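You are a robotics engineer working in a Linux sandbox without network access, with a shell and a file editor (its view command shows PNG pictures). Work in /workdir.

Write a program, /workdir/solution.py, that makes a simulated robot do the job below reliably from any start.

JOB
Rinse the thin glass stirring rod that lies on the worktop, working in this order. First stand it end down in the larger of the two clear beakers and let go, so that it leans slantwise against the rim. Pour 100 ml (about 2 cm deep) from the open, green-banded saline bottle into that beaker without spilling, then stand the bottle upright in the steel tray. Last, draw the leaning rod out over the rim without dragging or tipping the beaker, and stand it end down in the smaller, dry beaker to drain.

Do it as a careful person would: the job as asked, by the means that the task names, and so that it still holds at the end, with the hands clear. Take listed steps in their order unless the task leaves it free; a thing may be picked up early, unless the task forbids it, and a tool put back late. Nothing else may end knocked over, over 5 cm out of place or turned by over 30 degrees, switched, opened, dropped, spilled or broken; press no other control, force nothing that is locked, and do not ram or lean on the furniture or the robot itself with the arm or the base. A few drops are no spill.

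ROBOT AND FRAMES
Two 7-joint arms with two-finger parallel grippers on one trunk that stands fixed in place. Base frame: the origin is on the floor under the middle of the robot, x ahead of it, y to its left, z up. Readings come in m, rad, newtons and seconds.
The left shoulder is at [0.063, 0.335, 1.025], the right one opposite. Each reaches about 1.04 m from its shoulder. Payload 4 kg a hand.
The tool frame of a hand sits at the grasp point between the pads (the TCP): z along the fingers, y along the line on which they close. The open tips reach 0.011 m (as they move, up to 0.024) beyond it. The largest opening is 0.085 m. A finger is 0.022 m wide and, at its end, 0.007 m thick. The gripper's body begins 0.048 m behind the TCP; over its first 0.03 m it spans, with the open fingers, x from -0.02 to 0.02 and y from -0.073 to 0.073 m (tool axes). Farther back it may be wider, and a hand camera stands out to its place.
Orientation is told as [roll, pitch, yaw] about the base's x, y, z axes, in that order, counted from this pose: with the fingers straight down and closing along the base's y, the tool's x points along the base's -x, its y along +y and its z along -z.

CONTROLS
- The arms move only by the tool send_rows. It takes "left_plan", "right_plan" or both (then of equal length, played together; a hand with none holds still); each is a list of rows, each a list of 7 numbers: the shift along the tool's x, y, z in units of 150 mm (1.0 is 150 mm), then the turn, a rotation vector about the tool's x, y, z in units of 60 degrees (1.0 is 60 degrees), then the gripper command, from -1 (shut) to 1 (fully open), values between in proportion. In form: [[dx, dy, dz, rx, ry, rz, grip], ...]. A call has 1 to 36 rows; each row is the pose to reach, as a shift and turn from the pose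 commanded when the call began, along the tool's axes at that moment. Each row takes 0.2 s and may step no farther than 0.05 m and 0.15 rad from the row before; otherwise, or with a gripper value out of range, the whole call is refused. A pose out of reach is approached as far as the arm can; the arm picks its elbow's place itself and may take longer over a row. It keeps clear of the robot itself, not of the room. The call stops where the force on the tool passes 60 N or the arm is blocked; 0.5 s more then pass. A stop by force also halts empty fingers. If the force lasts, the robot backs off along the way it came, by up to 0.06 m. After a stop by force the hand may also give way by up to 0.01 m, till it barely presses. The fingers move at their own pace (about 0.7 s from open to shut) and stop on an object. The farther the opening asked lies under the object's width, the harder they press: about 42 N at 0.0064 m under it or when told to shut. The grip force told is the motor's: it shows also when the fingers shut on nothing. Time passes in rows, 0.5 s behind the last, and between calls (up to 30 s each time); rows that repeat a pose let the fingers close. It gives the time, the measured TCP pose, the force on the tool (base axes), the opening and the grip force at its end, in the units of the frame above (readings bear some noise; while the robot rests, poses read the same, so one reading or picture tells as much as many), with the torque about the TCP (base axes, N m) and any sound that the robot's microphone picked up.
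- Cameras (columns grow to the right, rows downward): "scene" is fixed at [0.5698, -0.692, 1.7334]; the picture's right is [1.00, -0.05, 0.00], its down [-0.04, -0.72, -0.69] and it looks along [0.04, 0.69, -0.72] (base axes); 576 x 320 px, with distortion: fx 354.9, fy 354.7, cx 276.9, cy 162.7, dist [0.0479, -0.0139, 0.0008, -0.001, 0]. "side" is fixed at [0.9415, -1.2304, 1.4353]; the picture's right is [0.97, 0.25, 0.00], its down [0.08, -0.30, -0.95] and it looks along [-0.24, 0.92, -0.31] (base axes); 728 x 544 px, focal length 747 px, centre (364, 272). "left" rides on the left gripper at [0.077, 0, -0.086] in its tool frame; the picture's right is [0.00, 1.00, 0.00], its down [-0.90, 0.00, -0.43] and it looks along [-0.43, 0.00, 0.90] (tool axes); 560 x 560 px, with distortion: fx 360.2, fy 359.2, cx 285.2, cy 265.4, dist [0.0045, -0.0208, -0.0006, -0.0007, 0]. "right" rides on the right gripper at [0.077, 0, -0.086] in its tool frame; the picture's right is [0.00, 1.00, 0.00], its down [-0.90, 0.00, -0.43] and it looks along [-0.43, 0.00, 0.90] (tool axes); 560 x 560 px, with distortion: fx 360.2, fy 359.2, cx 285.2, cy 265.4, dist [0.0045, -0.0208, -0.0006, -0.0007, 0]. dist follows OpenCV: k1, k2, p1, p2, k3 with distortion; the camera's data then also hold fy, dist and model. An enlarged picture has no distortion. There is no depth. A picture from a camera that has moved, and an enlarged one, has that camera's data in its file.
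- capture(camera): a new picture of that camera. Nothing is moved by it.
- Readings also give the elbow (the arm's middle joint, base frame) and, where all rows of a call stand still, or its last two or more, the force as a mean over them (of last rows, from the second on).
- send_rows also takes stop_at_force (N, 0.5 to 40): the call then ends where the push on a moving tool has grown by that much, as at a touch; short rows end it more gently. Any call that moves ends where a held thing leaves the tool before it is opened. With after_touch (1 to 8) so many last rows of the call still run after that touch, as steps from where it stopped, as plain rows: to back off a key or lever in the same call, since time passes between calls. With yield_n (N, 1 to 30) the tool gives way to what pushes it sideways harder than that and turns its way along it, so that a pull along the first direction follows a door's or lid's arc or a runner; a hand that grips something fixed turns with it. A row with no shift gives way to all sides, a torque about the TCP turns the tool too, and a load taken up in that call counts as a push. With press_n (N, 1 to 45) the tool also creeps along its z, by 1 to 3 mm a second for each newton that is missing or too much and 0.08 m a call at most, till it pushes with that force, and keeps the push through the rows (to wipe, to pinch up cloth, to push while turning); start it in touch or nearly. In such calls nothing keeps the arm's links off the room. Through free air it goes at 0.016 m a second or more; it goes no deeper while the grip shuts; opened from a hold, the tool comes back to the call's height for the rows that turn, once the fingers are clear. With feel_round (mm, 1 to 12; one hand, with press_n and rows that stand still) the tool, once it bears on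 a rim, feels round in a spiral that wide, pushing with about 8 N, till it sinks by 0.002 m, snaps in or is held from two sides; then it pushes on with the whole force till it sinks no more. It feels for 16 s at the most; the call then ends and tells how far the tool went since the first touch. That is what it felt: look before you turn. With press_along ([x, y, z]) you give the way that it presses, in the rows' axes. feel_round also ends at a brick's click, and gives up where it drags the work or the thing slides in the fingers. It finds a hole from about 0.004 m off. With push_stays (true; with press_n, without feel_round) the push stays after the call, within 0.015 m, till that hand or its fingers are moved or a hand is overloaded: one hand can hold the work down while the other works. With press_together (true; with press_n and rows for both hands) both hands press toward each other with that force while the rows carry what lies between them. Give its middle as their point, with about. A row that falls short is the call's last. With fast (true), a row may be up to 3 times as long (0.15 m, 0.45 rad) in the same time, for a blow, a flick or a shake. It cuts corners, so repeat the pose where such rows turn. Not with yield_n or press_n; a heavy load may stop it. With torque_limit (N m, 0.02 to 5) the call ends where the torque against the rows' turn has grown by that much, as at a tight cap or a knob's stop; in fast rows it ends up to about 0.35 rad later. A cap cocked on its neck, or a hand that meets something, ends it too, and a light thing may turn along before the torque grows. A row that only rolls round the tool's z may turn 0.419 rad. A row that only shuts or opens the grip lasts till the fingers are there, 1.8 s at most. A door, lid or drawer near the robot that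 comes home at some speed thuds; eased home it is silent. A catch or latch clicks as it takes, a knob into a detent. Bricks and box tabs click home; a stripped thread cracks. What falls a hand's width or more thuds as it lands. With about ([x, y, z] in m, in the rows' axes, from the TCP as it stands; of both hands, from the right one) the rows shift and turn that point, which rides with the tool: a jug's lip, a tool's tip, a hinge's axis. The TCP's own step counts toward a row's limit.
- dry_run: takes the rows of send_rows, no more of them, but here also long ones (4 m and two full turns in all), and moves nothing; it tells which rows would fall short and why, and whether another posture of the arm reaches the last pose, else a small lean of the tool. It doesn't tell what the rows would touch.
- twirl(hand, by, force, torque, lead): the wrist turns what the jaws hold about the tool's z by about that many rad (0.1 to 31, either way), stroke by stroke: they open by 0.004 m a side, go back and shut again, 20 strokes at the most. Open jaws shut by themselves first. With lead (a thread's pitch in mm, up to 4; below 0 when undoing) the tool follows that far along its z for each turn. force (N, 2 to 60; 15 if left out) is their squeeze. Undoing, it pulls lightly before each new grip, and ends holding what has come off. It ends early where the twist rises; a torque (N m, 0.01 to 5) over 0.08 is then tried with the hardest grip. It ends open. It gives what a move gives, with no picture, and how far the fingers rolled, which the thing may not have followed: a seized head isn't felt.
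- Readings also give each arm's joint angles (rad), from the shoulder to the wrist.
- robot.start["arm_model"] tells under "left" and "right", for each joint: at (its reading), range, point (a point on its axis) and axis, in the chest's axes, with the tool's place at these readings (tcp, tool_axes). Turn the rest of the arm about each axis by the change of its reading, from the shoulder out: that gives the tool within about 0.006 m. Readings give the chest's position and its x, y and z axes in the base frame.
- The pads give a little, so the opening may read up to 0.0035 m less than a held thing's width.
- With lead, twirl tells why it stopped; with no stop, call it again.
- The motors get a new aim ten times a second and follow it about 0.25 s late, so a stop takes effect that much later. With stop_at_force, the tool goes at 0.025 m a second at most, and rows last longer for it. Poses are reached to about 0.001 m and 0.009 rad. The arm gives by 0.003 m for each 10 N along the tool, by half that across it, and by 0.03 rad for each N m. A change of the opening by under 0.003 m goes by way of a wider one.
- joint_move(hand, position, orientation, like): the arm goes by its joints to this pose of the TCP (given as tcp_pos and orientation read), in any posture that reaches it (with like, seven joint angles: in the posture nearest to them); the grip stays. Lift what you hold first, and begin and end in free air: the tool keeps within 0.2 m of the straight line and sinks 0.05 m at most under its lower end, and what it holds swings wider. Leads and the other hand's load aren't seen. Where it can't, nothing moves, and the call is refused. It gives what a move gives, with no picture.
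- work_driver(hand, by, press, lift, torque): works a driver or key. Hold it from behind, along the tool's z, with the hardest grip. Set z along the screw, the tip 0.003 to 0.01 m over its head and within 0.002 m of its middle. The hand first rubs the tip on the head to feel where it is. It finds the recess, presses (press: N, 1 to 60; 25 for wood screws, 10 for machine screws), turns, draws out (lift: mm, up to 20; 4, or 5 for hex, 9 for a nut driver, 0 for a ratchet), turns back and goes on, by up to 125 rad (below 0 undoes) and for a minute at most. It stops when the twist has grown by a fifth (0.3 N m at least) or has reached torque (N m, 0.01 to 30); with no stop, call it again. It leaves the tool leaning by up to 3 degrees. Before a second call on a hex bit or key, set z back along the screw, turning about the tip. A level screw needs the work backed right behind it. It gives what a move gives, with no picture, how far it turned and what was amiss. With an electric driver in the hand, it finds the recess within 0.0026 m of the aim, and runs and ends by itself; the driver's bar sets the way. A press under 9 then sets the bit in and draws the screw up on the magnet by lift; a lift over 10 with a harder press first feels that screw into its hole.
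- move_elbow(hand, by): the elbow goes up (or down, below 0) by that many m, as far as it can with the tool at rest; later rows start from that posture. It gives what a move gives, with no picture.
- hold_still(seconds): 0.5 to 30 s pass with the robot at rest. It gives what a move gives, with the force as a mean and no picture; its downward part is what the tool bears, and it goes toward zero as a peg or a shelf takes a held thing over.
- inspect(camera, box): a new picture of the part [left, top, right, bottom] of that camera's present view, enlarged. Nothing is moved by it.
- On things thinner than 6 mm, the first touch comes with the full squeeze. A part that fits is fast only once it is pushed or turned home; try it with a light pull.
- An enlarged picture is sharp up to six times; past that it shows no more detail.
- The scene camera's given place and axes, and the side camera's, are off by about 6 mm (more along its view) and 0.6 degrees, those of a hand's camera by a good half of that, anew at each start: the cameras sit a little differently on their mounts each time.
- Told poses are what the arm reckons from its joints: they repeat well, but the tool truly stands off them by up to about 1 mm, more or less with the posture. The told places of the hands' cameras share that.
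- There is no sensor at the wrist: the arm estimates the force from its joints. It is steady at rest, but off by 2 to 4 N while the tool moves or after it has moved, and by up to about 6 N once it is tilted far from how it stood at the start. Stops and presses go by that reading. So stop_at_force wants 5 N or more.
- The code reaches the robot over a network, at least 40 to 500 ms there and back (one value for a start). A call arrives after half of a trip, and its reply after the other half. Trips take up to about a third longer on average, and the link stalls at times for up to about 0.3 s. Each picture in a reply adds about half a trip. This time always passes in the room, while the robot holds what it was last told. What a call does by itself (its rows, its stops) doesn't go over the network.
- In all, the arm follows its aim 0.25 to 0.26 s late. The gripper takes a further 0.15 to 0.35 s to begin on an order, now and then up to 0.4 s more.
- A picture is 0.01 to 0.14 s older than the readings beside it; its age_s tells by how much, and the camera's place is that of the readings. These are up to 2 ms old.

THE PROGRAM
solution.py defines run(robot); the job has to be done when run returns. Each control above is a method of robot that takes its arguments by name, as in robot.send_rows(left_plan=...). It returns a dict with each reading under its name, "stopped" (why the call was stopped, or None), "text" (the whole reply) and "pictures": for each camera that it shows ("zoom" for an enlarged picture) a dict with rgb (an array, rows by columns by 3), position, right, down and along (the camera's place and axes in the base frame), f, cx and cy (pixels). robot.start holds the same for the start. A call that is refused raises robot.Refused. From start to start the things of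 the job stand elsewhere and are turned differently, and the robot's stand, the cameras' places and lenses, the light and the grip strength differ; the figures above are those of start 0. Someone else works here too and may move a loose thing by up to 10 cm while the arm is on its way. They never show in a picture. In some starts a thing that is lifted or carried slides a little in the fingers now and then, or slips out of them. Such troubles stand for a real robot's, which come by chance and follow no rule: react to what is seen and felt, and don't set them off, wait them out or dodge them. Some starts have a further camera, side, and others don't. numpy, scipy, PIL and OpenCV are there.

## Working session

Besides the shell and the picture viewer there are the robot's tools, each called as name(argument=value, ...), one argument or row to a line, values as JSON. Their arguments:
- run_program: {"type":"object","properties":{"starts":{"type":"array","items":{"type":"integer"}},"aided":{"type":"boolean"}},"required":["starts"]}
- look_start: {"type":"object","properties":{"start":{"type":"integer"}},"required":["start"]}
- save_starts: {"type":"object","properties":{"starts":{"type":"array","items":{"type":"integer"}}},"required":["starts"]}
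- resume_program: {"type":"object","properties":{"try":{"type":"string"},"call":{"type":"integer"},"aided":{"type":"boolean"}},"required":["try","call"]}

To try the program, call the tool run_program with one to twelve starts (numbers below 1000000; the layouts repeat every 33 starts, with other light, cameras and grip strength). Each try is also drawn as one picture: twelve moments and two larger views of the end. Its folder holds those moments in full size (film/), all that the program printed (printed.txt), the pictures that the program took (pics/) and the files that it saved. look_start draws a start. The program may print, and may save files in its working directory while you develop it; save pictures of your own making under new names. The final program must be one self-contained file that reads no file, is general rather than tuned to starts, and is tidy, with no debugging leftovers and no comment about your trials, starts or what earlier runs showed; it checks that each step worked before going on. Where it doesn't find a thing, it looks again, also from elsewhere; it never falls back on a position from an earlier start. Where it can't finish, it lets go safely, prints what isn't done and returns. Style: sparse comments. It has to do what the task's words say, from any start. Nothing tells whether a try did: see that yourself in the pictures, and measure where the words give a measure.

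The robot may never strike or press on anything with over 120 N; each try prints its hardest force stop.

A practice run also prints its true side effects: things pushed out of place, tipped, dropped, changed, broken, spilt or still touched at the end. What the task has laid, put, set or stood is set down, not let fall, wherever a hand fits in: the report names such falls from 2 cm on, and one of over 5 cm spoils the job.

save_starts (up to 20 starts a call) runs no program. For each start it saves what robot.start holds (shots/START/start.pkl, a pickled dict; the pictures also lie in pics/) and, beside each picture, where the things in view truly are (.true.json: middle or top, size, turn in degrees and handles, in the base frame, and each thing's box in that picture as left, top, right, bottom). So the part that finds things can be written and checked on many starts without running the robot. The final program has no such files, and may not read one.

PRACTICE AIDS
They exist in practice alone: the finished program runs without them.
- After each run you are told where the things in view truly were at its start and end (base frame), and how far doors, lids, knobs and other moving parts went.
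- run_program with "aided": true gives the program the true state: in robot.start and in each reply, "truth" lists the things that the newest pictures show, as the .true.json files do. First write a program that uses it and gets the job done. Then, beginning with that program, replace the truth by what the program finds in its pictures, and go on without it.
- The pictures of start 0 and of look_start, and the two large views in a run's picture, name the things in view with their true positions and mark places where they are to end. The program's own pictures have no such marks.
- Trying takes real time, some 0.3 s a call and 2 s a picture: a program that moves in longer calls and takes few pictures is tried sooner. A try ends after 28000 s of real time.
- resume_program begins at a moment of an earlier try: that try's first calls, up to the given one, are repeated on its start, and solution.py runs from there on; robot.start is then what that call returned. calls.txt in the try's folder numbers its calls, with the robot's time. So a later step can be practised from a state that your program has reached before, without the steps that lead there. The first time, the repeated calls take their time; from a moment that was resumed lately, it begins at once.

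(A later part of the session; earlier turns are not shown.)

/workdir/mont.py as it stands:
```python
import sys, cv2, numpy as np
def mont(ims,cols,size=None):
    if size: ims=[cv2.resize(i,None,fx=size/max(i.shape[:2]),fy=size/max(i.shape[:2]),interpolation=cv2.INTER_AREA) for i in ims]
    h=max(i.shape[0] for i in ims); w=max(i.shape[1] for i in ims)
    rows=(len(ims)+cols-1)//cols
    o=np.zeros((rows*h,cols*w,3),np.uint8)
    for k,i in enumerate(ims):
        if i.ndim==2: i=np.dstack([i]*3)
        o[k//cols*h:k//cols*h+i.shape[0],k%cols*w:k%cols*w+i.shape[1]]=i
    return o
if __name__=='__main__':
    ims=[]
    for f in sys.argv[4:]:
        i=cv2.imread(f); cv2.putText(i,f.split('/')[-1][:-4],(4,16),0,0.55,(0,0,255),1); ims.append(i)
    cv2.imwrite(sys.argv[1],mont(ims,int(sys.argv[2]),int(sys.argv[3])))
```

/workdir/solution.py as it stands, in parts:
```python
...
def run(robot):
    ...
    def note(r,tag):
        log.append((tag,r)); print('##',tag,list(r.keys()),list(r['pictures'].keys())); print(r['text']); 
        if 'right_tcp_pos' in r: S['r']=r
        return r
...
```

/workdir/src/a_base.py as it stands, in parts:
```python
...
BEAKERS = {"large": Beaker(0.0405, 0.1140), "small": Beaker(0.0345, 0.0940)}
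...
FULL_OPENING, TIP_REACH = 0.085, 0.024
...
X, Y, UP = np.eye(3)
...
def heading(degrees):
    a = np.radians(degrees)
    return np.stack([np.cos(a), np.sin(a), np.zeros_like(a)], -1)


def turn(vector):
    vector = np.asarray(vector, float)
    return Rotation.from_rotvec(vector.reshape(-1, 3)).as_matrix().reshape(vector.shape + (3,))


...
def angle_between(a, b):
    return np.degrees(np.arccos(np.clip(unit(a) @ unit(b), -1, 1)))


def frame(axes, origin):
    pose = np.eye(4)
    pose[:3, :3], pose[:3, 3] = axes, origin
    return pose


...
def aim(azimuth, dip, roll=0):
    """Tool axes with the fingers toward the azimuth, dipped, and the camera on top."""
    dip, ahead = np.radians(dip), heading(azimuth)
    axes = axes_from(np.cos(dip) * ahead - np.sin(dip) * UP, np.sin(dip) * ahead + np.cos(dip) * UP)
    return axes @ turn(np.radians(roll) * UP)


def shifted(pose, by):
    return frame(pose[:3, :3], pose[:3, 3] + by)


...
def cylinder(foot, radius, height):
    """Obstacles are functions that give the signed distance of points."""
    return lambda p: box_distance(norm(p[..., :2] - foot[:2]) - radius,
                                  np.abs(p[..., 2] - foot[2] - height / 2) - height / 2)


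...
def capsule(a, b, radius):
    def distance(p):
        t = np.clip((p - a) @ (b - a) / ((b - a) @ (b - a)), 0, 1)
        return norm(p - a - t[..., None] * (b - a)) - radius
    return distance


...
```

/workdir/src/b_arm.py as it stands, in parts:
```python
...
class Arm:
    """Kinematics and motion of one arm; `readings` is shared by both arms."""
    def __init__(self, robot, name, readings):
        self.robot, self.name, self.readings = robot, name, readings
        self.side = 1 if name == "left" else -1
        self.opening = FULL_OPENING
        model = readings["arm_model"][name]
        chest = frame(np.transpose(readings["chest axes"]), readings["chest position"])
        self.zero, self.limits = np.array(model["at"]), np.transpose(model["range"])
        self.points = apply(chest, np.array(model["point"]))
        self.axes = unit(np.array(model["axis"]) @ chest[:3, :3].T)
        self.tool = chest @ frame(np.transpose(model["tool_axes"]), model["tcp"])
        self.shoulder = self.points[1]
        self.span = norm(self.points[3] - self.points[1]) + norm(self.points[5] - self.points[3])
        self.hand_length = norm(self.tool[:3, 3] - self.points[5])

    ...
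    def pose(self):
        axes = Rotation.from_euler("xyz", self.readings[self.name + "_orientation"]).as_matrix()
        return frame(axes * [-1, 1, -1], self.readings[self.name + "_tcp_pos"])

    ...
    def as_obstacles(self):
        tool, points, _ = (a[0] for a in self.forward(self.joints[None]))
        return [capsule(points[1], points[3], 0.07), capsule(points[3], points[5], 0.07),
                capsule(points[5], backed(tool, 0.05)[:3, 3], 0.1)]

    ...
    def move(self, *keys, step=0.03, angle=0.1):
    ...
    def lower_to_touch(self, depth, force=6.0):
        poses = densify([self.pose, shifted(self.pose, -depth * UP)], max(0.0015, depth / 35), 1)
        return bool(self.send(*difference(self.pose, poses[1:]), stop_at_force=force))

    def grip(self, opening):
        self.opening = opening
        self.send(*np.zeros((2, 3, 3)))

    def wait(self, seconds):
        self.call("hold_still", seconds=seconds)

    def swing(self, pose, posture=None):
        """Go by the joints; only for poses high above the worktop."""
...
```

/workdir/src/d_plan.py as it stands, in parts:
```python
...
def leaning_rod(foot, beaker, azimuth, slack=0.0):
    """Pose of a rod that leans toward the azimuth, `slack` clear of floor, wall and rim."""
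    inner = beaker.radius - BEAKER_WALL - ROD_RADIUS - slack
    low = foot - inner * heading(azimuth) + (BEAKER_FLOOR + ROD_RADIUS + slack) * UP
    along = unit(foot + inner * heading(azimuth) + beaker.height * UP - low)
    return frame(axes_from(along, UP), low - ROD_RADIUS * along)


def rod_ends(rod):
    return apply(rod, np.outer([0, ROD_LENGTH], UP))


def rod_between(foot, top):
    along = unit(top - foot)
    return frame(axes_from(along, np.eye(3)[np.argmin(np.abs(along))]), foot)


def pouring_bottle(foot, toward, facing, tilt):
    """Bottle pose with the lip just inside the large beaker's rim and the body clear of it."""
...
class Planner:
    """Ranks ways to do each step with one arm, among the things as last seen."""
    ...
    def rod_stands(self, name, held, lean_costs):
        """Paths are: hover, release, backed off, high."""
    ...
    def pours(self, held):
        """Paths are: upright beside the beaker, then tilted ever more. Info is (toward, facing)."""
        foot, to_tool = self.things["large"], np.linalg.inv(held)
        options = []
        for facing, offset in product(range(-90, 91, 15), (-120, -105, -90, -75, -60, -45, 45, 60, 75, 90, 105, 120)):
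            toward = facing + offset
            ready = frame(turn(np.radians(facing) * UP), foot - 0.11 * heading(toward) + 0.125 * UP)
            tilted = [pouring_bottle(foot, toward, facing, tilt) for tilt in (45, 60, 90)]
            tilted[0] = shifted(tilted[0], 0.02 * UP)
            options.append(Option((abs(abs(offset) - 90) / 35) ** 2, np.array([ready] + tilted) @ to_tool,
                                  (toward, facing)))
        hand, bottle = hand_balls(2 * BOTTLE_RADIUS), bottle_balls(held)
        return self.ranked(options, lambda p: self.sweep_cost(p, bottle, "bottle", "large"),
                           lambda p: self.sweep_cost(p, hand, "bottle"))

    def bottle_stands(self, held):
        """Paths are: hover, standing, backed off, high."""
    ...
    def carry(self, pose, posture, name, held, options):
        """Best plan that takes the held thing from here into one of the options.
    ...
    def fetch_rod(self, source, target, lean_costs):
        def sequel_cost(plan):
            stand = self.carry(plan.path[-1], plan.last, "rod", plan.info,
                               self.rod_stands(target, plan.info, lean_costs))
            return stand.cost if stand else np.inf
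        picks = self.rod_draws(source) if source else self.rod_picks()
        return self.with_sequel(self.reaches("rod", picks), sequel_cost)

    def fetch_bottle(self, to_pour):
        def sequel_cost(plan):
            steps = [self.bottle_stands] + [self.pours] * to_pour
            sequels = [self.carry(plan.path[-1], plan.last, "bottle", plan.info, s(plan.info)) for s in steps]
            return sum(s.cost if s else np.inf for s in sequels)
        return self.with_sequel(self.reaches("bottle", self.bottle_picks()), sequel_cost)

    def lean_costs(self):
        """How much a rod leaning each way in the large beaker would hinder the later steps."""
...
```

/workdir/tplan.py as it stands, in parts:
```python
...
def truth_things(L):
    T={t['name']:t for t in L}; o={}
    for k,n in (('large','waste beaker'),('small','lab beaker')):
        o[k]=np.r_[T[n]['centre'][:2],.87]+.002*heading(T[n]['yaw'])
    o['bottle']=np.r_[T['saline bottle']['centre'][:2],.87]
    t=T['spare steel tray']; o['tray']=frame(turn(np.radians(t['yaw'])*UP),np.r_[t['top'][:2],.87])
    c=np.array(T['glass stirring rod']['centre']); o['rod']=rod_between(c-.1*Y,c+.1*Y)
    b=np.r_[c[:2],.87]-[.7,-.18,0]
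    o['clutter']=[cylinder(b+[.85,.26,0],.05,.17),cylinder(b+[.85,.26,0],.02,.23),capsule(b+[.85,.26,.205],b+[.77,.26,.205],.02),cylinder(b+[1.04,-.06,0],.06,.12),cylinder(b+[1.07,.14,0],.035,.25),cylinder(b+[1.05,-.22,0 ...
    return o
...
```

```bash
cd /workdir; cat > vol.py <<'E'
import numpy as np
def kept(tilt,wall=0.001,floor=0.002):
    z=np.arange(floor+.00025,.143,.0005); r=np.interp(z,[0,.098,.127,.143],[.03,.03,.016,.016])-wall
    t=np.radians(tilt); u=np.clip(((.016-wall)-(.143-z)/np.tan(t))/r,-1,1)
    return (r*r*(np.arccos(u)-u*np.sqrt(1-u*u))).sum()*.0005*1e6
if __name__=='__main__':
  for t in range(40,96,4): print(t,round(kept(t)),round(kept(t,0,0)))
E
python3 vol.py; python3 - <<'E'
s=open('src/d_plan.py').read()
s=s.replace("foot - 0.11 * heading(toward) + 0.125 * UP","foot - 0.11 * heading(toward) + 0.145 * UP")
open('src/d_plan.py','w').write(s)
E
cat > src/x_aided.py <<'E'
import pickle
def run(robot):
    rd=dict(robot.start); R=Arm(robot,'right',rd); L=Arm(robot,'left',rd); log=[]
    T={}
    def snap(cam,tag,at=None,size=0.2):
        r=robot.capture(camera=cam); c=r['pictures'][cam]
        if at is not None:
            d=(np.array(at)-c['position'])@np.c_[c['right'],c['down'],c['along']]
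            u=d[:2]/d[2]*c['f']+[c['cx'],c['cy']]; h=size/2/d[2]*c['f']
            log.append((tag,cam,c,r.get('truth'),R.pose,L.pose))
            H,W=c['rgb'].shape[:2]
            r=robot.inspect(camera=cam,box=[int(max(u[0]-h,0)),int(max(u[1]-h,0)),int(min(u[0]+h,W)),int(min(u[1]+h,H))]); c=r['pictures']['zoom']
        log.append((tag,cam,c,r.get('truth'),R.pose,L.pose))
        for t in r.get('truth',[]): T[t['name']]=t
        print(tag,cam,[t for t in r.get('truth',[]) if t['name'] in('glass stirring rod','saline bottle','waste beaker')])
    for t in robot.start['truth']: T[t['name']]=t
    th={}
    for k,n in (('large','waste beaker'),('small','lab beaker')):
        th[k]=np.r_[T[n]['centre'][:2],.87]+.002*heading(T[n]['yaw'])
    th['bottle']=np.r_[T['saline bottle']['centre'][:2],.87]
    t=T['spare steel tray']; th['tray']=frame(turn(np.radians(t['yaw'])*UP),np.r_[t['top'][:2],.87])
    c=np.array(T['glass stirring rod']['centre']); th['rod']=rod_between(c-.1*Y,c+.1*Y)
    b=np.r_[c[:2],.87]-[.7,-.18,0]
    th['clutter']=[cylinder(b+[.85,.26,0],.05,.17),cylinder(b+[.85,.26,0],.02,.23),capsule(b+[.85,.26,.205],b+[.77,.26,.205],.02),cylinder(b+[1.04,-.06,0],.06,.12),cylinder(b+[1.07,.14,0],.035,.25),cylinder(b+[1.05,-.22,0],.04,.08),lambda p:b[0]+1.13-p[...,0]]
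    try:
        L.swing(frame(aim(-35,25),[.47,.36,1.17]))
        P=Planner(R,th,.87,L.as_obstacles())
        lc=P.lean_costs(); a=P.fetch_rod(None,'large',lc)
        R.swing(a.path[0],a.first); R.opening=0.024; R.move(a.path[1]); snap('right','rodlook')
        R.move(shifted(a.path[2],0.006*UP),step=.015); print('touch',R.lower_to_touch(0.012),rd['text'],a.path[2][2,3])
        R.move(shifted(R.pose,0.0015*UP)); print(rd['text']); R.grip(0); print(rd['text'])
        snap('side','grasp',R.pose[:3,3],.12); snap('right','grasp')
        held=np.linalg.inv(R.pose)@a.path[2]@a.info
        R.move(a.path[3],step=.015); snap('right','lifted'); snap('left','lifted',rod_ends(R.pose@held).mean(0),.3)
        p=P.carry(R.pose,R.joints,'rod',held,P.rod_stands('large',held,lc))
        R.move(*p.path[1:5]); snap('right','hover'); snap('left','hover',rod_ends(R.pose@held).mean(0),.3)
        R.move(p.path[5],step=.012); snap('right','in'); snap('side','in',th['large']+.08*UP,.22)
        R.grip(0.03); snap('side','released',th['large']+.08*UP,.22)
        R.move(p.path[6]); snap('right','released'); snap('left','released',th['large']+.08*UP,.25); R.move(p.path[7]); print('joints',R.joints,p.last)
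        th['rod']=leaning_rod(th['large'],BEAKERS['large'],p.info); print('model',rod_ends(th['rod']))
        a=P.fetch_bottle(True); R.swing(a.path[0],a.first); R.opening=FULL_OPENING; R.move(a.path[1]); snap('right','botlook')
        R.move(a.path[2],step=.015); R.grip(0.05); print(rd['text']); snap('right','botgrasp'); R.move(a.path[3],step=.01); R.wait(1); print(rd['text']); snap('right','botlift')
        held=a.info
        p=P.carry(R.pose,R.joints,'bottle',held,P.pours(held)); R.move(*p.path[1:6]); snap('right','pour45'); snap('side','pour45',th['large']+.1*UP,.25)
        for tilt in (55,60,64,68,72,76):
            R.move(pouring_bottle(th['large'],*p.info,tilt)@np.linalg.inv(held),angle=.01,step=.005)
            snap('side','pour%d'%tilt,th['large']+.1*UP,.25); R.wait(3); print(tilt,angle_between((R.pose@held)[:3,2],UP),rd['right_force'],rd['right_moment'],[k for k in rd if 'sound' in k]); snap('side','poured%d'%tilt,th['large']+.04*UP,.12)
        snap('right','poured'); snap('left','poured',th['large']+.08*UP,.25)
        R.move(p.path[6],p.path[5],p.path[4])
        p=P.carry(R.pose,R.joints,'bottle',held,P.bottle_stands(held)); R.move(*p.path[1:5]); snap('right','trayhover')
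        R.move(shifted(p.path[5],.006*UP),step=.01); print('touch',R.lower_to_touch(.015),rd['text'],p.path[5][2,3]); R.grip(FULL_OPENING); R.move(p.path[6],step=.015); snap('right','stood'); R.move(p.path[7])
        th['bottle']=(p.path[5]@held)[:3,3]
        snap('side','stood',th['bottle']+.07*UP,.17); snap('scene','level',th['large']+.05*UP,.15); snap('left','level',th['large']+.05*UP,.15)
        lc=dict.fromkeys(range(0,360,20),0)
        a=P.fetch_rod('large','small',lc); R.swing(a.path[0],a.first); R.opening=.035; R.move(a.path[1]); snap('right','drawlook'); R.move(a.path[2],step=.012); snap('right','drawat'); R.grip(0); snap('right','drawgrip'); print(rd['text'])
        R.move(a.path[3],step=.012); snap('right','drawn'); held=a.info
        p=P.carry(R.pose,R.joints,'rod',held,P.rod_stands('small',held,lc))
        R.move(*p.path[1:5]); snap('right','hover'); snap('left','hover',rod_ends(R.pose@held).mean(0),.3)
        R.move(p.path[5],step=.012); R.grip(0.03); R.move(p.path[6]); snap('right','released'); snap('left','released',th['small']+.08*UP,.25); R.move(p.path[7])
    except Exception as e:
        import traceback; traceback.print_exc(); print(repr(e),rd['text'])
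    pickle.dump(log,open('log.pkl','wb'))
    print('.'*3000)
E
cat src/a_base.py src/b_arm.py src/d_plan.py src/x_aided.py > solution.py
```

```text
40 301 328
44 298 324
48 295 320
52 289 313
56 282 305
60 273 295
64 261 281
68 244 261
72 220 234
76 185 195
80 146 154
84 107 112
88 70 73
92 37 38
```

run_program(
  starts=[5],
  aided=true,
)

```text
start 5: the program ran to its end; ended at 181 s after 118 calls; force stops 0; side effects: none; picture: runs/004_start5/film.png
truly, at the start (base frame, m): glass stirring rod middle [0.65, -0.18, 0.873], turned 180.0 degrees; waste beaker middle [0.603, 0.018, 0.927], turned -1.0 degrees; saline bottle middle [0.617, 0.313, 0.941], turned 36.0 degrees; spare steel tray top [0.753, -0.296, 0.873], turned -86.0 degrees; lab beaker middle [0.836, 0.106, 0.917], turned -16.0 degrees
truly, at the end (base frame, m): glass stirring rod middle [0.851, 0.085, 0.96], turned -2.0 degrees; waste beaker middle [0.603, 0.018, 0.927], turned -1.0 degrees; saline bottle middle [0.752, -0.295, 0.945], turned 2.0 degrees; spare steel tray top [0.753, -0.296, 0.873], turned -86.0 degrees; lab beaker middle [0.836, 0.106, 0.917], turned -16.0 degrees; water dispenser pump middle [0.787, 0.26, 1.075], slid to -0.0 (shut 0.0, open 0.024); water dispenser bottle middle [0.8, 0.26, 0.958], turned 180.0 degrees; bottle cap middle [0.92, 0.08, 0.878], turned 180.0 degrees; measuring cylinder middle [1.02, 0.15, 0.995], turned 180.0 degrees; funnel middle [1.0, -0.05, 0.932], turned 180.0 degrees; rubber stamp middle [1.02, -0.22, 0.909], turned 180.0 degrees
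truly, parts that move: water dispenser pump slides from 0 (shut) to 24 (open) mm: -0 at the start, -0 to -0 on the way, -0 at the end; right checking bench door turns from 0 (shut) to 108 (open) degrees: 0 at the start, 0 to 0 on the way, 0 at the end; dial turns from 0 (shut) to 355 (open) degrees: 0 at the start, 0 to 0 on the way, 0 at the end
..................................................................................................................................................................................................................................................................................................................................................................................................................................................................................................................................................................................................................................................................................................................................................................................................................................................................................................................................................................................................................................................................................................................................................................................................................................................................................................................................................................................................................................................................................................................................................................................................................................................................................................................................................................................................................................................................................................................................................................................................................................................................................................................................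.................................................................................................................................................................................................................................................................................................................................................................................................................................................................
```

```bash
cd /workdir; grep -vE "^(left_|chest|right_elbow|right_joint|\.\.\.|right joints|right_orien)" runs/004_start5/printed.txt | sed -E "s/'size': \[[^]]*\], //g; s/'box': \[[^]]*\]//g; s/'(name|centre|foot_top_z)': //g; s/\{'waste beaker', \[0.603, 0.018, 0.927\][^}]*\}//" | cut -c1-220 | head -150; ls runs/004_start5/pics/*.png | wc -l
```

```text
rodlook right [{'glass stirring rod', [0.65, -0.18, 0.873], 'yaw': 180.0, 'tilt': 90, [0.87, 0.876]}, , {'saline bottle', [0.617, 0.313, 0.941], 'yaw': 36.0, 'tilt': 0, [0.87, 1.013]}]
touch True clock: 28.4
right_tcp_pos: [0.6492, -0.1089, 0.8942]
right_force: [-1.0, 0.5, 0.7]
right_moment: [-0.13, -0.14, -0.1]
right_grip_width: 0.0236
right_grasp_force: 0.1
stopped in row 7 (right hand): the force on the tool changed by as much as was asked; the commanded pose now lies on the row's line, as far along as the tool got 0.8945
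clock: 29.3
right_tcp_pos: [0.6491, -0.1086, 0.8953]
right_force: [0.0, 0.4, -0.1]
right_moment: [-0.08, -0.07, -0.17]
right_grip_width: 0.0236
right_grasp_force: 0.2
clock: 31.1
right_tcp_pos: [0.6492, -0.1085, 0.8956]
right_force: [0.5, 0.5, 0.0]
right_mean force: [0.27, 0.43, -0.1]
right_moment: [-0.1, -0.06, -0.08]
right_grip_width: 0.0061
right_grasp_force: 27.6
grasp side [{'glass stirring rod', [0.649, -0.18, 0.873], 'yaw': -180.0, 'tilt': 90, [0.869, 0.877]}, , {'saline bottle', [0.617, 0.313, 0.941], 'yaw': 36.0, 'tilt': 0, [0.87, 1.013]}]
grasp right [{'glass stirring rod', [0.649, -0.18, 0.873], 'yaw': -180.0, 'tilt': 90, [0.869, 0.877]}, , {'saline bottle', [0.617, 0.313, 0.941], 'yaw': 36.0, 'tilt': 0, [0.87, 1.013]}]
lifted right [{'glass stirring rod', [0.65, -0.18, 0.922], 'yaw': 178.0, 'tilt': 90, [0.917, 0.926]}, , {'saline bottle', [0.617, 0.313, 0.941], 'yaw': 36.0, 'tilt': 0, [0.87, 1.013]}]
lifted left [{'glass stirring rod', [0.65, -0.18, 0.921], 'yaw': 178.0, 'tilt': 90, [0.917, 0.926]}, , {'saline bottle', [0.617, 0.313, 0.941], 'yaw': 36.0, 'tilt': 0, [0.87, 1.013]}]
hover right [{'glass stirring rod', [0.605, 0.07, 1.099], 'yaw': 84.0, 'tilt': 149, [1.012, 1.186]}, , {'saline bottle', [0.617, 0.313, 0.941], 'yaw': 36.0, 'tilt': 0, [0.87, 1.013]}]
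hover left [{'glass stirring rod', [0.605, 0.07, 1.099], 'yaw': 84.0, 'tilt': 149, [1.011, 1.186]}, , {'saline bottle', [0.617, 0.313, 0.941], 'yaw': 36.0, 'tilt': 0, [0.87, 1.013]}]
in right [{'glass stirring rod', [0.604, 0.036, 0.961], 'yaw': 84.0, 'tilt': 148, [0.874, 1.048]}, , {'saline bottle', [0.617, 0.313, 0.941], 'yaw': 36.0, 'tilt': 0, [0.87, 1.013]}]
in side [{'glass stirring rod', [0.604, 0.036, 0.962], 'yaw': 84.0, 'tilt': 148, [0.875, 1.048]}, , {'saline bottle', [0.617, 0.313, 0.941], 'yaw': 36.0, 'tilt': 0, [0.87, 1.013]}]
released side [{'glass stirring rod', [0.606, 0.036, 0.959], 'yaw': 87.0, 'tilt': 148, [0.873, 1.046]}, , {'saline bottle', [0.617, 0.313, 0.941], 'yaw': 36.0, 'tilt': 0, [0.87, 1.013]}]
released right [{'glass stirring rod', [0.606, 0.036, 0.959], 'yaw': 87.0, 'tilt': 148, [0.873, 1.046]}, , {'saline bottle', [0.617, 0.313, 0.941], 'yaw': 36.0, 'tilt': 0, [0.87, 1.013]}]
released left [{'glass stirring rod', [0.606, 0.036, 0.959], 'yaw': 87.0, 'tilt': 148, [0.873, 1.046]}, , {'saline bottle', [0.617, 0.313, 0.941], 'yaw': 36.0, 'tilt': 0, [0.87, 1.013]}]
joints [-0.131  0.387 -0.454  1.473 -0.906  0.89  -1.524] [-0.14138616  0.39010554 -0.46780892  1.47346988 -0.90058903  0.88792369
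 -1.52235033]
model [[ 0.6049997  -0.01867729  0.8744895 ]
 [ 0.6049997   0.09081473  1.04185587]]
botlook right [{'glass stirring rod', [0.606, 0.036, 0.959], 'yaw': 87.0, 'tilt': 148, [0.873, 1.046]}, , {'saline bottle', [0.617, 0.313, 0.941], 'yaw': 36.0, 'tilt': 0, [0.87, 1.013]}]
clock: 79.5
right_tcp_pos: [0.6165, 0.3134, 0.9417]
right_force: [0.3, -3.0, -0.8]
right_mean force: [0.69, -2.93, -0.56]
right_moment: [0.46, -0.21, 0.14]
right_grip_width: 0.0587
right_grasp_force: 23.4
botgrasp right [{'glass stirring rod', [0.606, 0.036, 0.959], 'yaw': 87.0, 'tilt': 148, [0.873, 1.046]}, , {'saline bottle', [0.616, 0.314, 0.941], 'yaw': 37.0, 'tilt': 0, [0.87, 1.013]}]
clock: 82.8
right_tcp_pos: [0.6176, 0.3126, 0.9721]
right_force: [1.7, -1.3, -2.1]
right_mean force: [1.77, -1.23, -2.22]
right_moment: [0.24, 0.04, 0.21]
right_grip_width: 0.0587
right_grasp_force: 23.3
botlift right [{'glass stirring rod', [0.606, 0.036, 0.959], 'yaw': 87.0, 'tilt': 148, [0.873, 1.046]}, , {'saline bottle', [0.617, 0.313, 0.972], 'yaw': 37.0, 'tilt': 0, [0.9, 1.044]}]
pour45 right [{'glass stirring rod', [0.606, 0.036, 0.959], 'yaw': 87.0, 'tilt': 148, [0.873, 1.046]}, , {'saline bottle', [0.525, 0.018, 1.024], 'yaw': 51.0, 'tilt': 45, [0.944, 1.104]}]
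pour45 side [{'glass stirring rod', [0.606, 0.036, 0.959], 'yaw': 87.0, 'tilt': 148, [0.873, 1.046]}, , {'saline bottle', [0.525, 0.018, 1.024], 'yaw': 51.0, 'tilt': 45, [0.944, 1.105]}]
pour55 side [{'glass stirring rod', [0.606, 0.036, 0.959], 'yaw': 87.0, 'tilt': 148, [0.873, 1.046]}, , {'saline bottle', [0.521, 0.018, 1.005], 'yaw': 57.0, 'tilt': 55, [0.929, 1.081]}]
55 54.97478956314586 [-2.3, -1.0, -3.4] [0.28, -0.42, -0.37] []
poured55 side [{'glass stirring rod', [0.606, 0.036, 0.959], 'yaw': 87.0, 'tilt': 148, [0.873, 1.046]}, , {'saline bottle', [0.521, 0.018, 1.005], 'yaw': 57.0, 'tilt': 55, [0.929, 1.081]}]
pour60 side [{'glass stirring rod', [0.606, 0.036, 0.959], 'yaw': 87.0, 'tilt': 148, [0.873, 1.046]}, , {'saline bottle', [0.518, 0.018, 1.005], 'yaw': 60.0, 'tilt': 60, [0.933, 1.078]}]
60 60.140052961235256 [-1.1, -0.3, -4.8] [0.53, -0.36, -0.18] []
poured60 side [{'glass stirring rod', [0.606, 0.036, 0.959], 'yaw': 87.0, 'tilt': 148, [0.873, 1.046]}, , {'saline bottle', [0.518, 0.018, 1.005], 'yaw': 60.0, 'tilt': 60, [0.933, 1.078]}]
pour64 side [{'glass stirring rod', [0.606, 0.036, 0.959], 'yaw': 87.0, 'tilt': 148, [0.873, 1.046]}, , {'saline bottle', [0.517, 0.018, 1.005], 'yaw': 63.0, 'tilt': 64, [0.935, 1.074]}]
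64 64.13329390590366 [-1.9, 0.8, -4.6] [0.39, -0.32, -0.18] []
poured64 side [{'glass stirring rod', [0.606, 0.036, 0.959], 'yaw': 87.0, 'tilt': 148, [0.873, 1.046]}, , {'saline bottle', [0.516, 0.018, 1.005], 'yaw': 63.0, 'tilt': 64, [0.936, 1.074]}]
pour68 side [{'glass stirring rod', [0.606, 0.036, 0.959], 'yaw': 87.0, 'tilt': 148, [0.873, 1.046]}, , {'saline bottle', [0.516, 0.018, 1.005], 'yaw': 67.0, 'tilt': 68, [0.94, 1.071]}]
68 68.11740568713944 [-0.8, 0.4, -5.1] [0.44, -0.25, -0.19] []
poured68 side [{'glass stirring rod', [0.606, 0.036, 0.959], 'yaw': 87.0, 'tilt': 148, [0.873, 1.046]}, , {'saline bottle', [0.516, 0.018, 1.006], 'yaw': 67.0, 'tilt': 68, [0.94, 1.071]}]
pour72 side [{'glass stirring rod', [0.606, 0.036, 0.959], 'yaw': 87.0, 'tilt': 148, [0.873, 1.046]}, , {'saline bottle', [0.515, 0.018, 1.007], 'yaw': 71.0, 'tilt': 72, [0.945, 1.07]}]
72 71.89069578472028 [-2.7, 0.9, -2.7] [0.03, -0.48, -0.27] []
poured72 side [{'glass stirring rod', [0.606, 0.036, 0.959], 'yaw': 87.0, 'tilt': 148, [0.873, 1.046]}, , {'saline bottle', [0.515, 0.018, 1.007], 'yaw': 70.0, 'tilt': 72, [0.945, 1.069]}]
pour76 side [{'glass stirring rod', [0.606, 0.036, 0.959], 'yaw': 87.0, 'tilt': 148, [0.873, 1.046]}, , {'saline bottle', [0.515, 0.018, 1.009], 'yaw': 74.0, 'tilt': 76, [0.951, 1.068]}]
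76 76.02720886680595 [-2.9, 1.3, -2.4] [0.09, -0.59, -0.37] []
poured76 side [{'glass stirring rod', [0.606, 0.036, 0.959], 'yaw': 87.0, 'tilt': 148, [0.873, 1.046]}, , {'saline bottle', [0.515, 0.018, 1.009], 'yaw': 74.0, 'tilt': 76, [0.951, 1.068]}]
poured right [{'glass stirring rod', [0.606, 0.036, 0.959], 'yaw': 87.0, 'tilt': 148, [0.873, 1.046]}, , {'saline bottle', [0.515, 0.018, 1.009], 'yaw': 74.0, 'tilt': 76, [0.951, 1.068]}]
poured left [{'glass stirring rod', [0.606, 0.036, 0.959], 'yaw': 87.0, 'tilt': 148, [0.873, 1.046]}, , {'saline bottle', [0.515, 0.018, 1.009], 'yaw': 74.0, 'tilt': 76, [0.951, 1.068]}]
trayhover right [{'glass stirring rod', [0.606, 0.036, 0.959], 'yaw': 87.0, 'tilt': 148, [0.873, 1.046]}, , {'saline bottle', [0.752, -0.295, 0.985], 'yaw': 1.0, 'tilt': 0, [0.913, 1.056]}]
touch True clock: 145.1
right_tcp_pos: [0.7526, -0.2963, 0.9467]
right_force: [2.5, -1.9, 3.6]
right_moment: [-0.02, 0.47, 0.26]
right_grip_width: 0.058
right_grasp_force: 28.6
stopped in row 7 (right hand): the force on the tool changed by as much as was asked; the commanded pose now lies on the row's line, as far along as the tool got 0.945
stood right [{'glass stirring rod', [0.606, 0.036, 0.959], 'yaw': 87.0, 'tilt': 148, [0.873, 1.046]}, , {'saline bottle', [0.752, -0.295, 0.945], 'yaw': 2.0, 'tilt': 0, [0.874, 1.017]}]
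stood side [{'glass stirring rod', [0.606, 0.036, 0.959], 'yaw': 87.0, 'tilt': 148, [0.873, 1.046]}, , {'saline bottle', [0.752, -0.295, 0.945], 'yaw': 2.0, 'tilt': 0, [0.874, 1.017]}]
level scene [{'glass stirring rod', [0.606, 0.036, 0.959], 'yaw': 87.0, 'tilt': 148, [0.873, 1.046]}, , {'saline bottle', [0.752, -0.295, 0.945], 'yaw': 2.0, 'tilt': 0, [0.874, 1.017]}]
level left [{'glass stirring rod', [0.606, 0.036, 0.959], 'yaw': 87.0, 'tilt': 148, [0.873, 1.046]}, , {'saline bottle', [0.752, -0.295, 0.945], 'yaw': 2.0, 'tilt': 0, [0.874, 1.017]}]
drawlook right [{'glass stirring rod', [0.606, 0.036, 0.959], 'yaw': 87.0, 'tilt': 148, [0.873, 1.046]}, , {'saline bottle', [0.752, -0.295, 0.945], 'yaw': 2.0, 'tilt': 0, [0.874, 1.017]}]
drawat right [{'glass stirring rod', [0.606, 0.036, 0.959], 'yaw': 87.0, 'tilt': 148, [0.873, 1.046]}, , {'saline bottle', [0.752, -0.295, 0.945], 'yaw': 2.0, 'tilt': 0, [0.874, 1.017]}]
drawgrip right [{'glass stirring rod', [0.605, 0.036, 0.96], 'yaw': 86.0, 'tilt': 148, [0.873, 1.046]}, , {'saline bottle', [0.752, -0.295, 0.945], 'yaw': 2.0, 'tilt': 0, [0.874, 1.017]}]
clock: 162.7
right_tcp_pos: [0.605, 0.0691, 1.0232]
right_force: [-1.2, 0.1, -1.5]
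right_mean force: [-1.12, 0.29, -1.55]
right_moment: [0.4, -0.31, -0.24]
right_grip_width: 0.0055
right_grasp_force: 26.4
drawn right [{'glass stirring rod', [0.605, 0.073, 1.098], 'yaw': 86.0, 'tilt': 148, [1.011, 1.184]}, , {'saline bottle', [0.752, -0.295, 0.945], 'yaw': 2.0, 'tilt': 0, [0.874, 1.017]}]
hover right [{'glass stirring rod', [0.864, 0.058, 1.079], 'yaw': 0.0, 'tilt': 149, [0.992, 1.167]}, , {'saline bottle', [0.752, -0.295, 0.945], 'yaw': 2.0, 'tilt': 0, [0.874, 1.017]}]
hover left [{'glass stirring rod', [0.864, 0.059, 1.08], 'yaw': 0.0, 'tilt': 149, [0.992, 1.168]}, , {'saline bottle', [0.752, -0.295, 0.945], 'yaw': 2.0, 'tilt': 0, [0.874, 1.017]}]
released right [{'glass stirring rod', [0.851, 0.085, 0.96], 'yaw': -2.0, 'tilt': 148, [0.873, 1.047]}, , {'saline bottle', [0.752, -0.295, 0.945], 'yaw': 2.0, 'tilt': 0, [0.874, 1.017]}]
released left [{'glass stirring rod', [0.851, 0.085, 0.96], 'yaw': -2.0, 'tilt': 148, [0.873, 1.047]}, , {'saline bottle', [0.752, -0.295, 0.945], 'yaw': 2.0, 'tilt': 0, [0.874, 1.017]}]
73
```

```bash
cd /workdir; cat > show.py <<'E'
import sys,pickle,cv2,re
from mont import mont
log=pickle.load(open(sys.argv[1]+'/log.pkl','rb')); ims=[]
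for e in log:
    tag,cam,c=e[:3]; n=f"{tag}:{cam}:{'z' if 'dist' not in c and (cam!='side' or c['f']>800) else 'f'}"
    if re.search(sys.argv[2],n):
        i=c['rgb'][:,:,::-1].copy(); cv2.putText(i,n,(4,20),0,.7,(0,0,255),2); ims.append(i)
cv2.imwrite('v/a.png',mont(ims,int(sys.argv[3]),int(sys.argv[4])))
E
python3 show.py runs/004_start5 'pour.*[0-9]:side:z' 4 440
```

```text
(no output)
```

View /workdir/v/a.png

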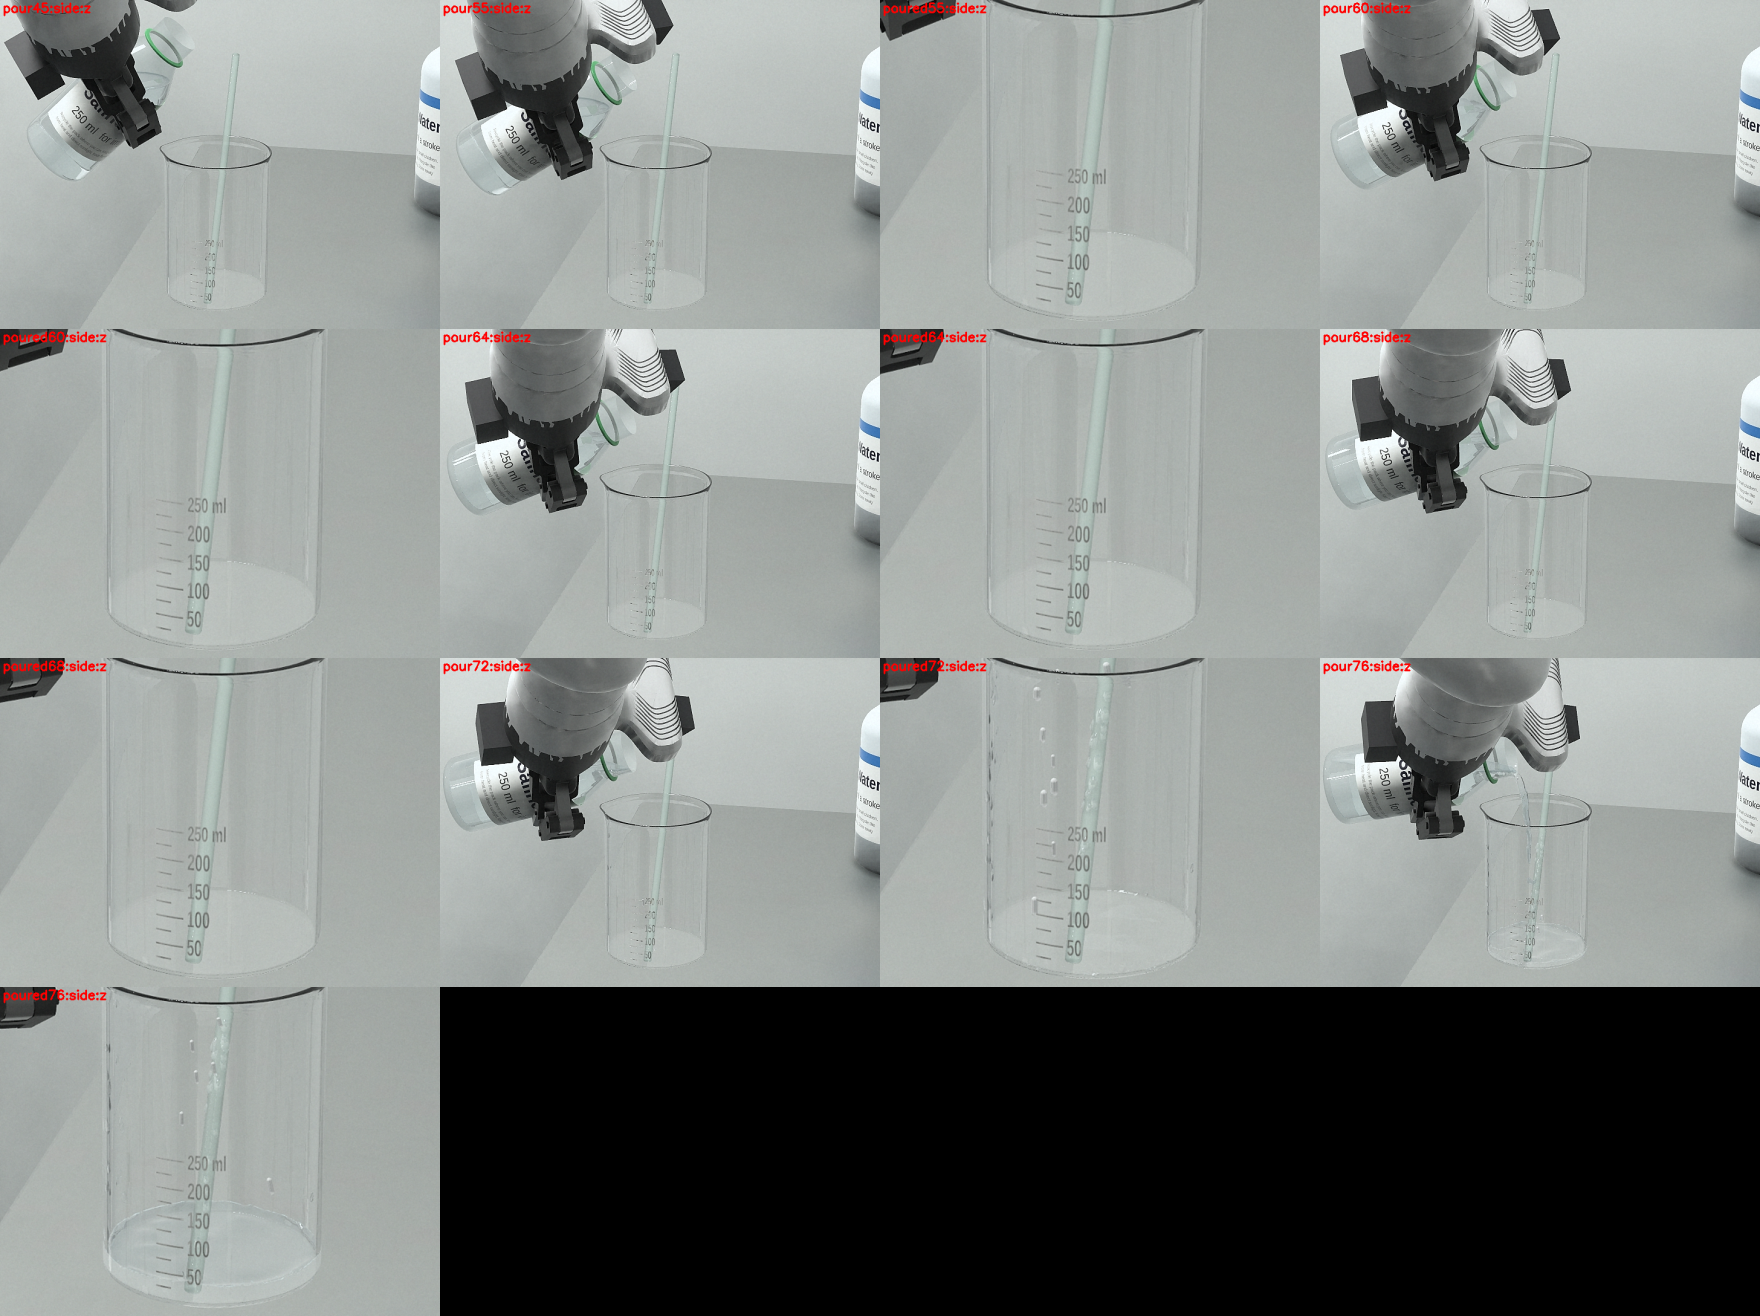

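```bash
cd /workdir; python3 show.py runs/004_start5 ':right:f' 5 380; cp v/a.png v/b.png; python3 show.py runs/004_start5 '(left:z|scene:z|stood:side:z)' 3 560
```

```text
(no output)
```

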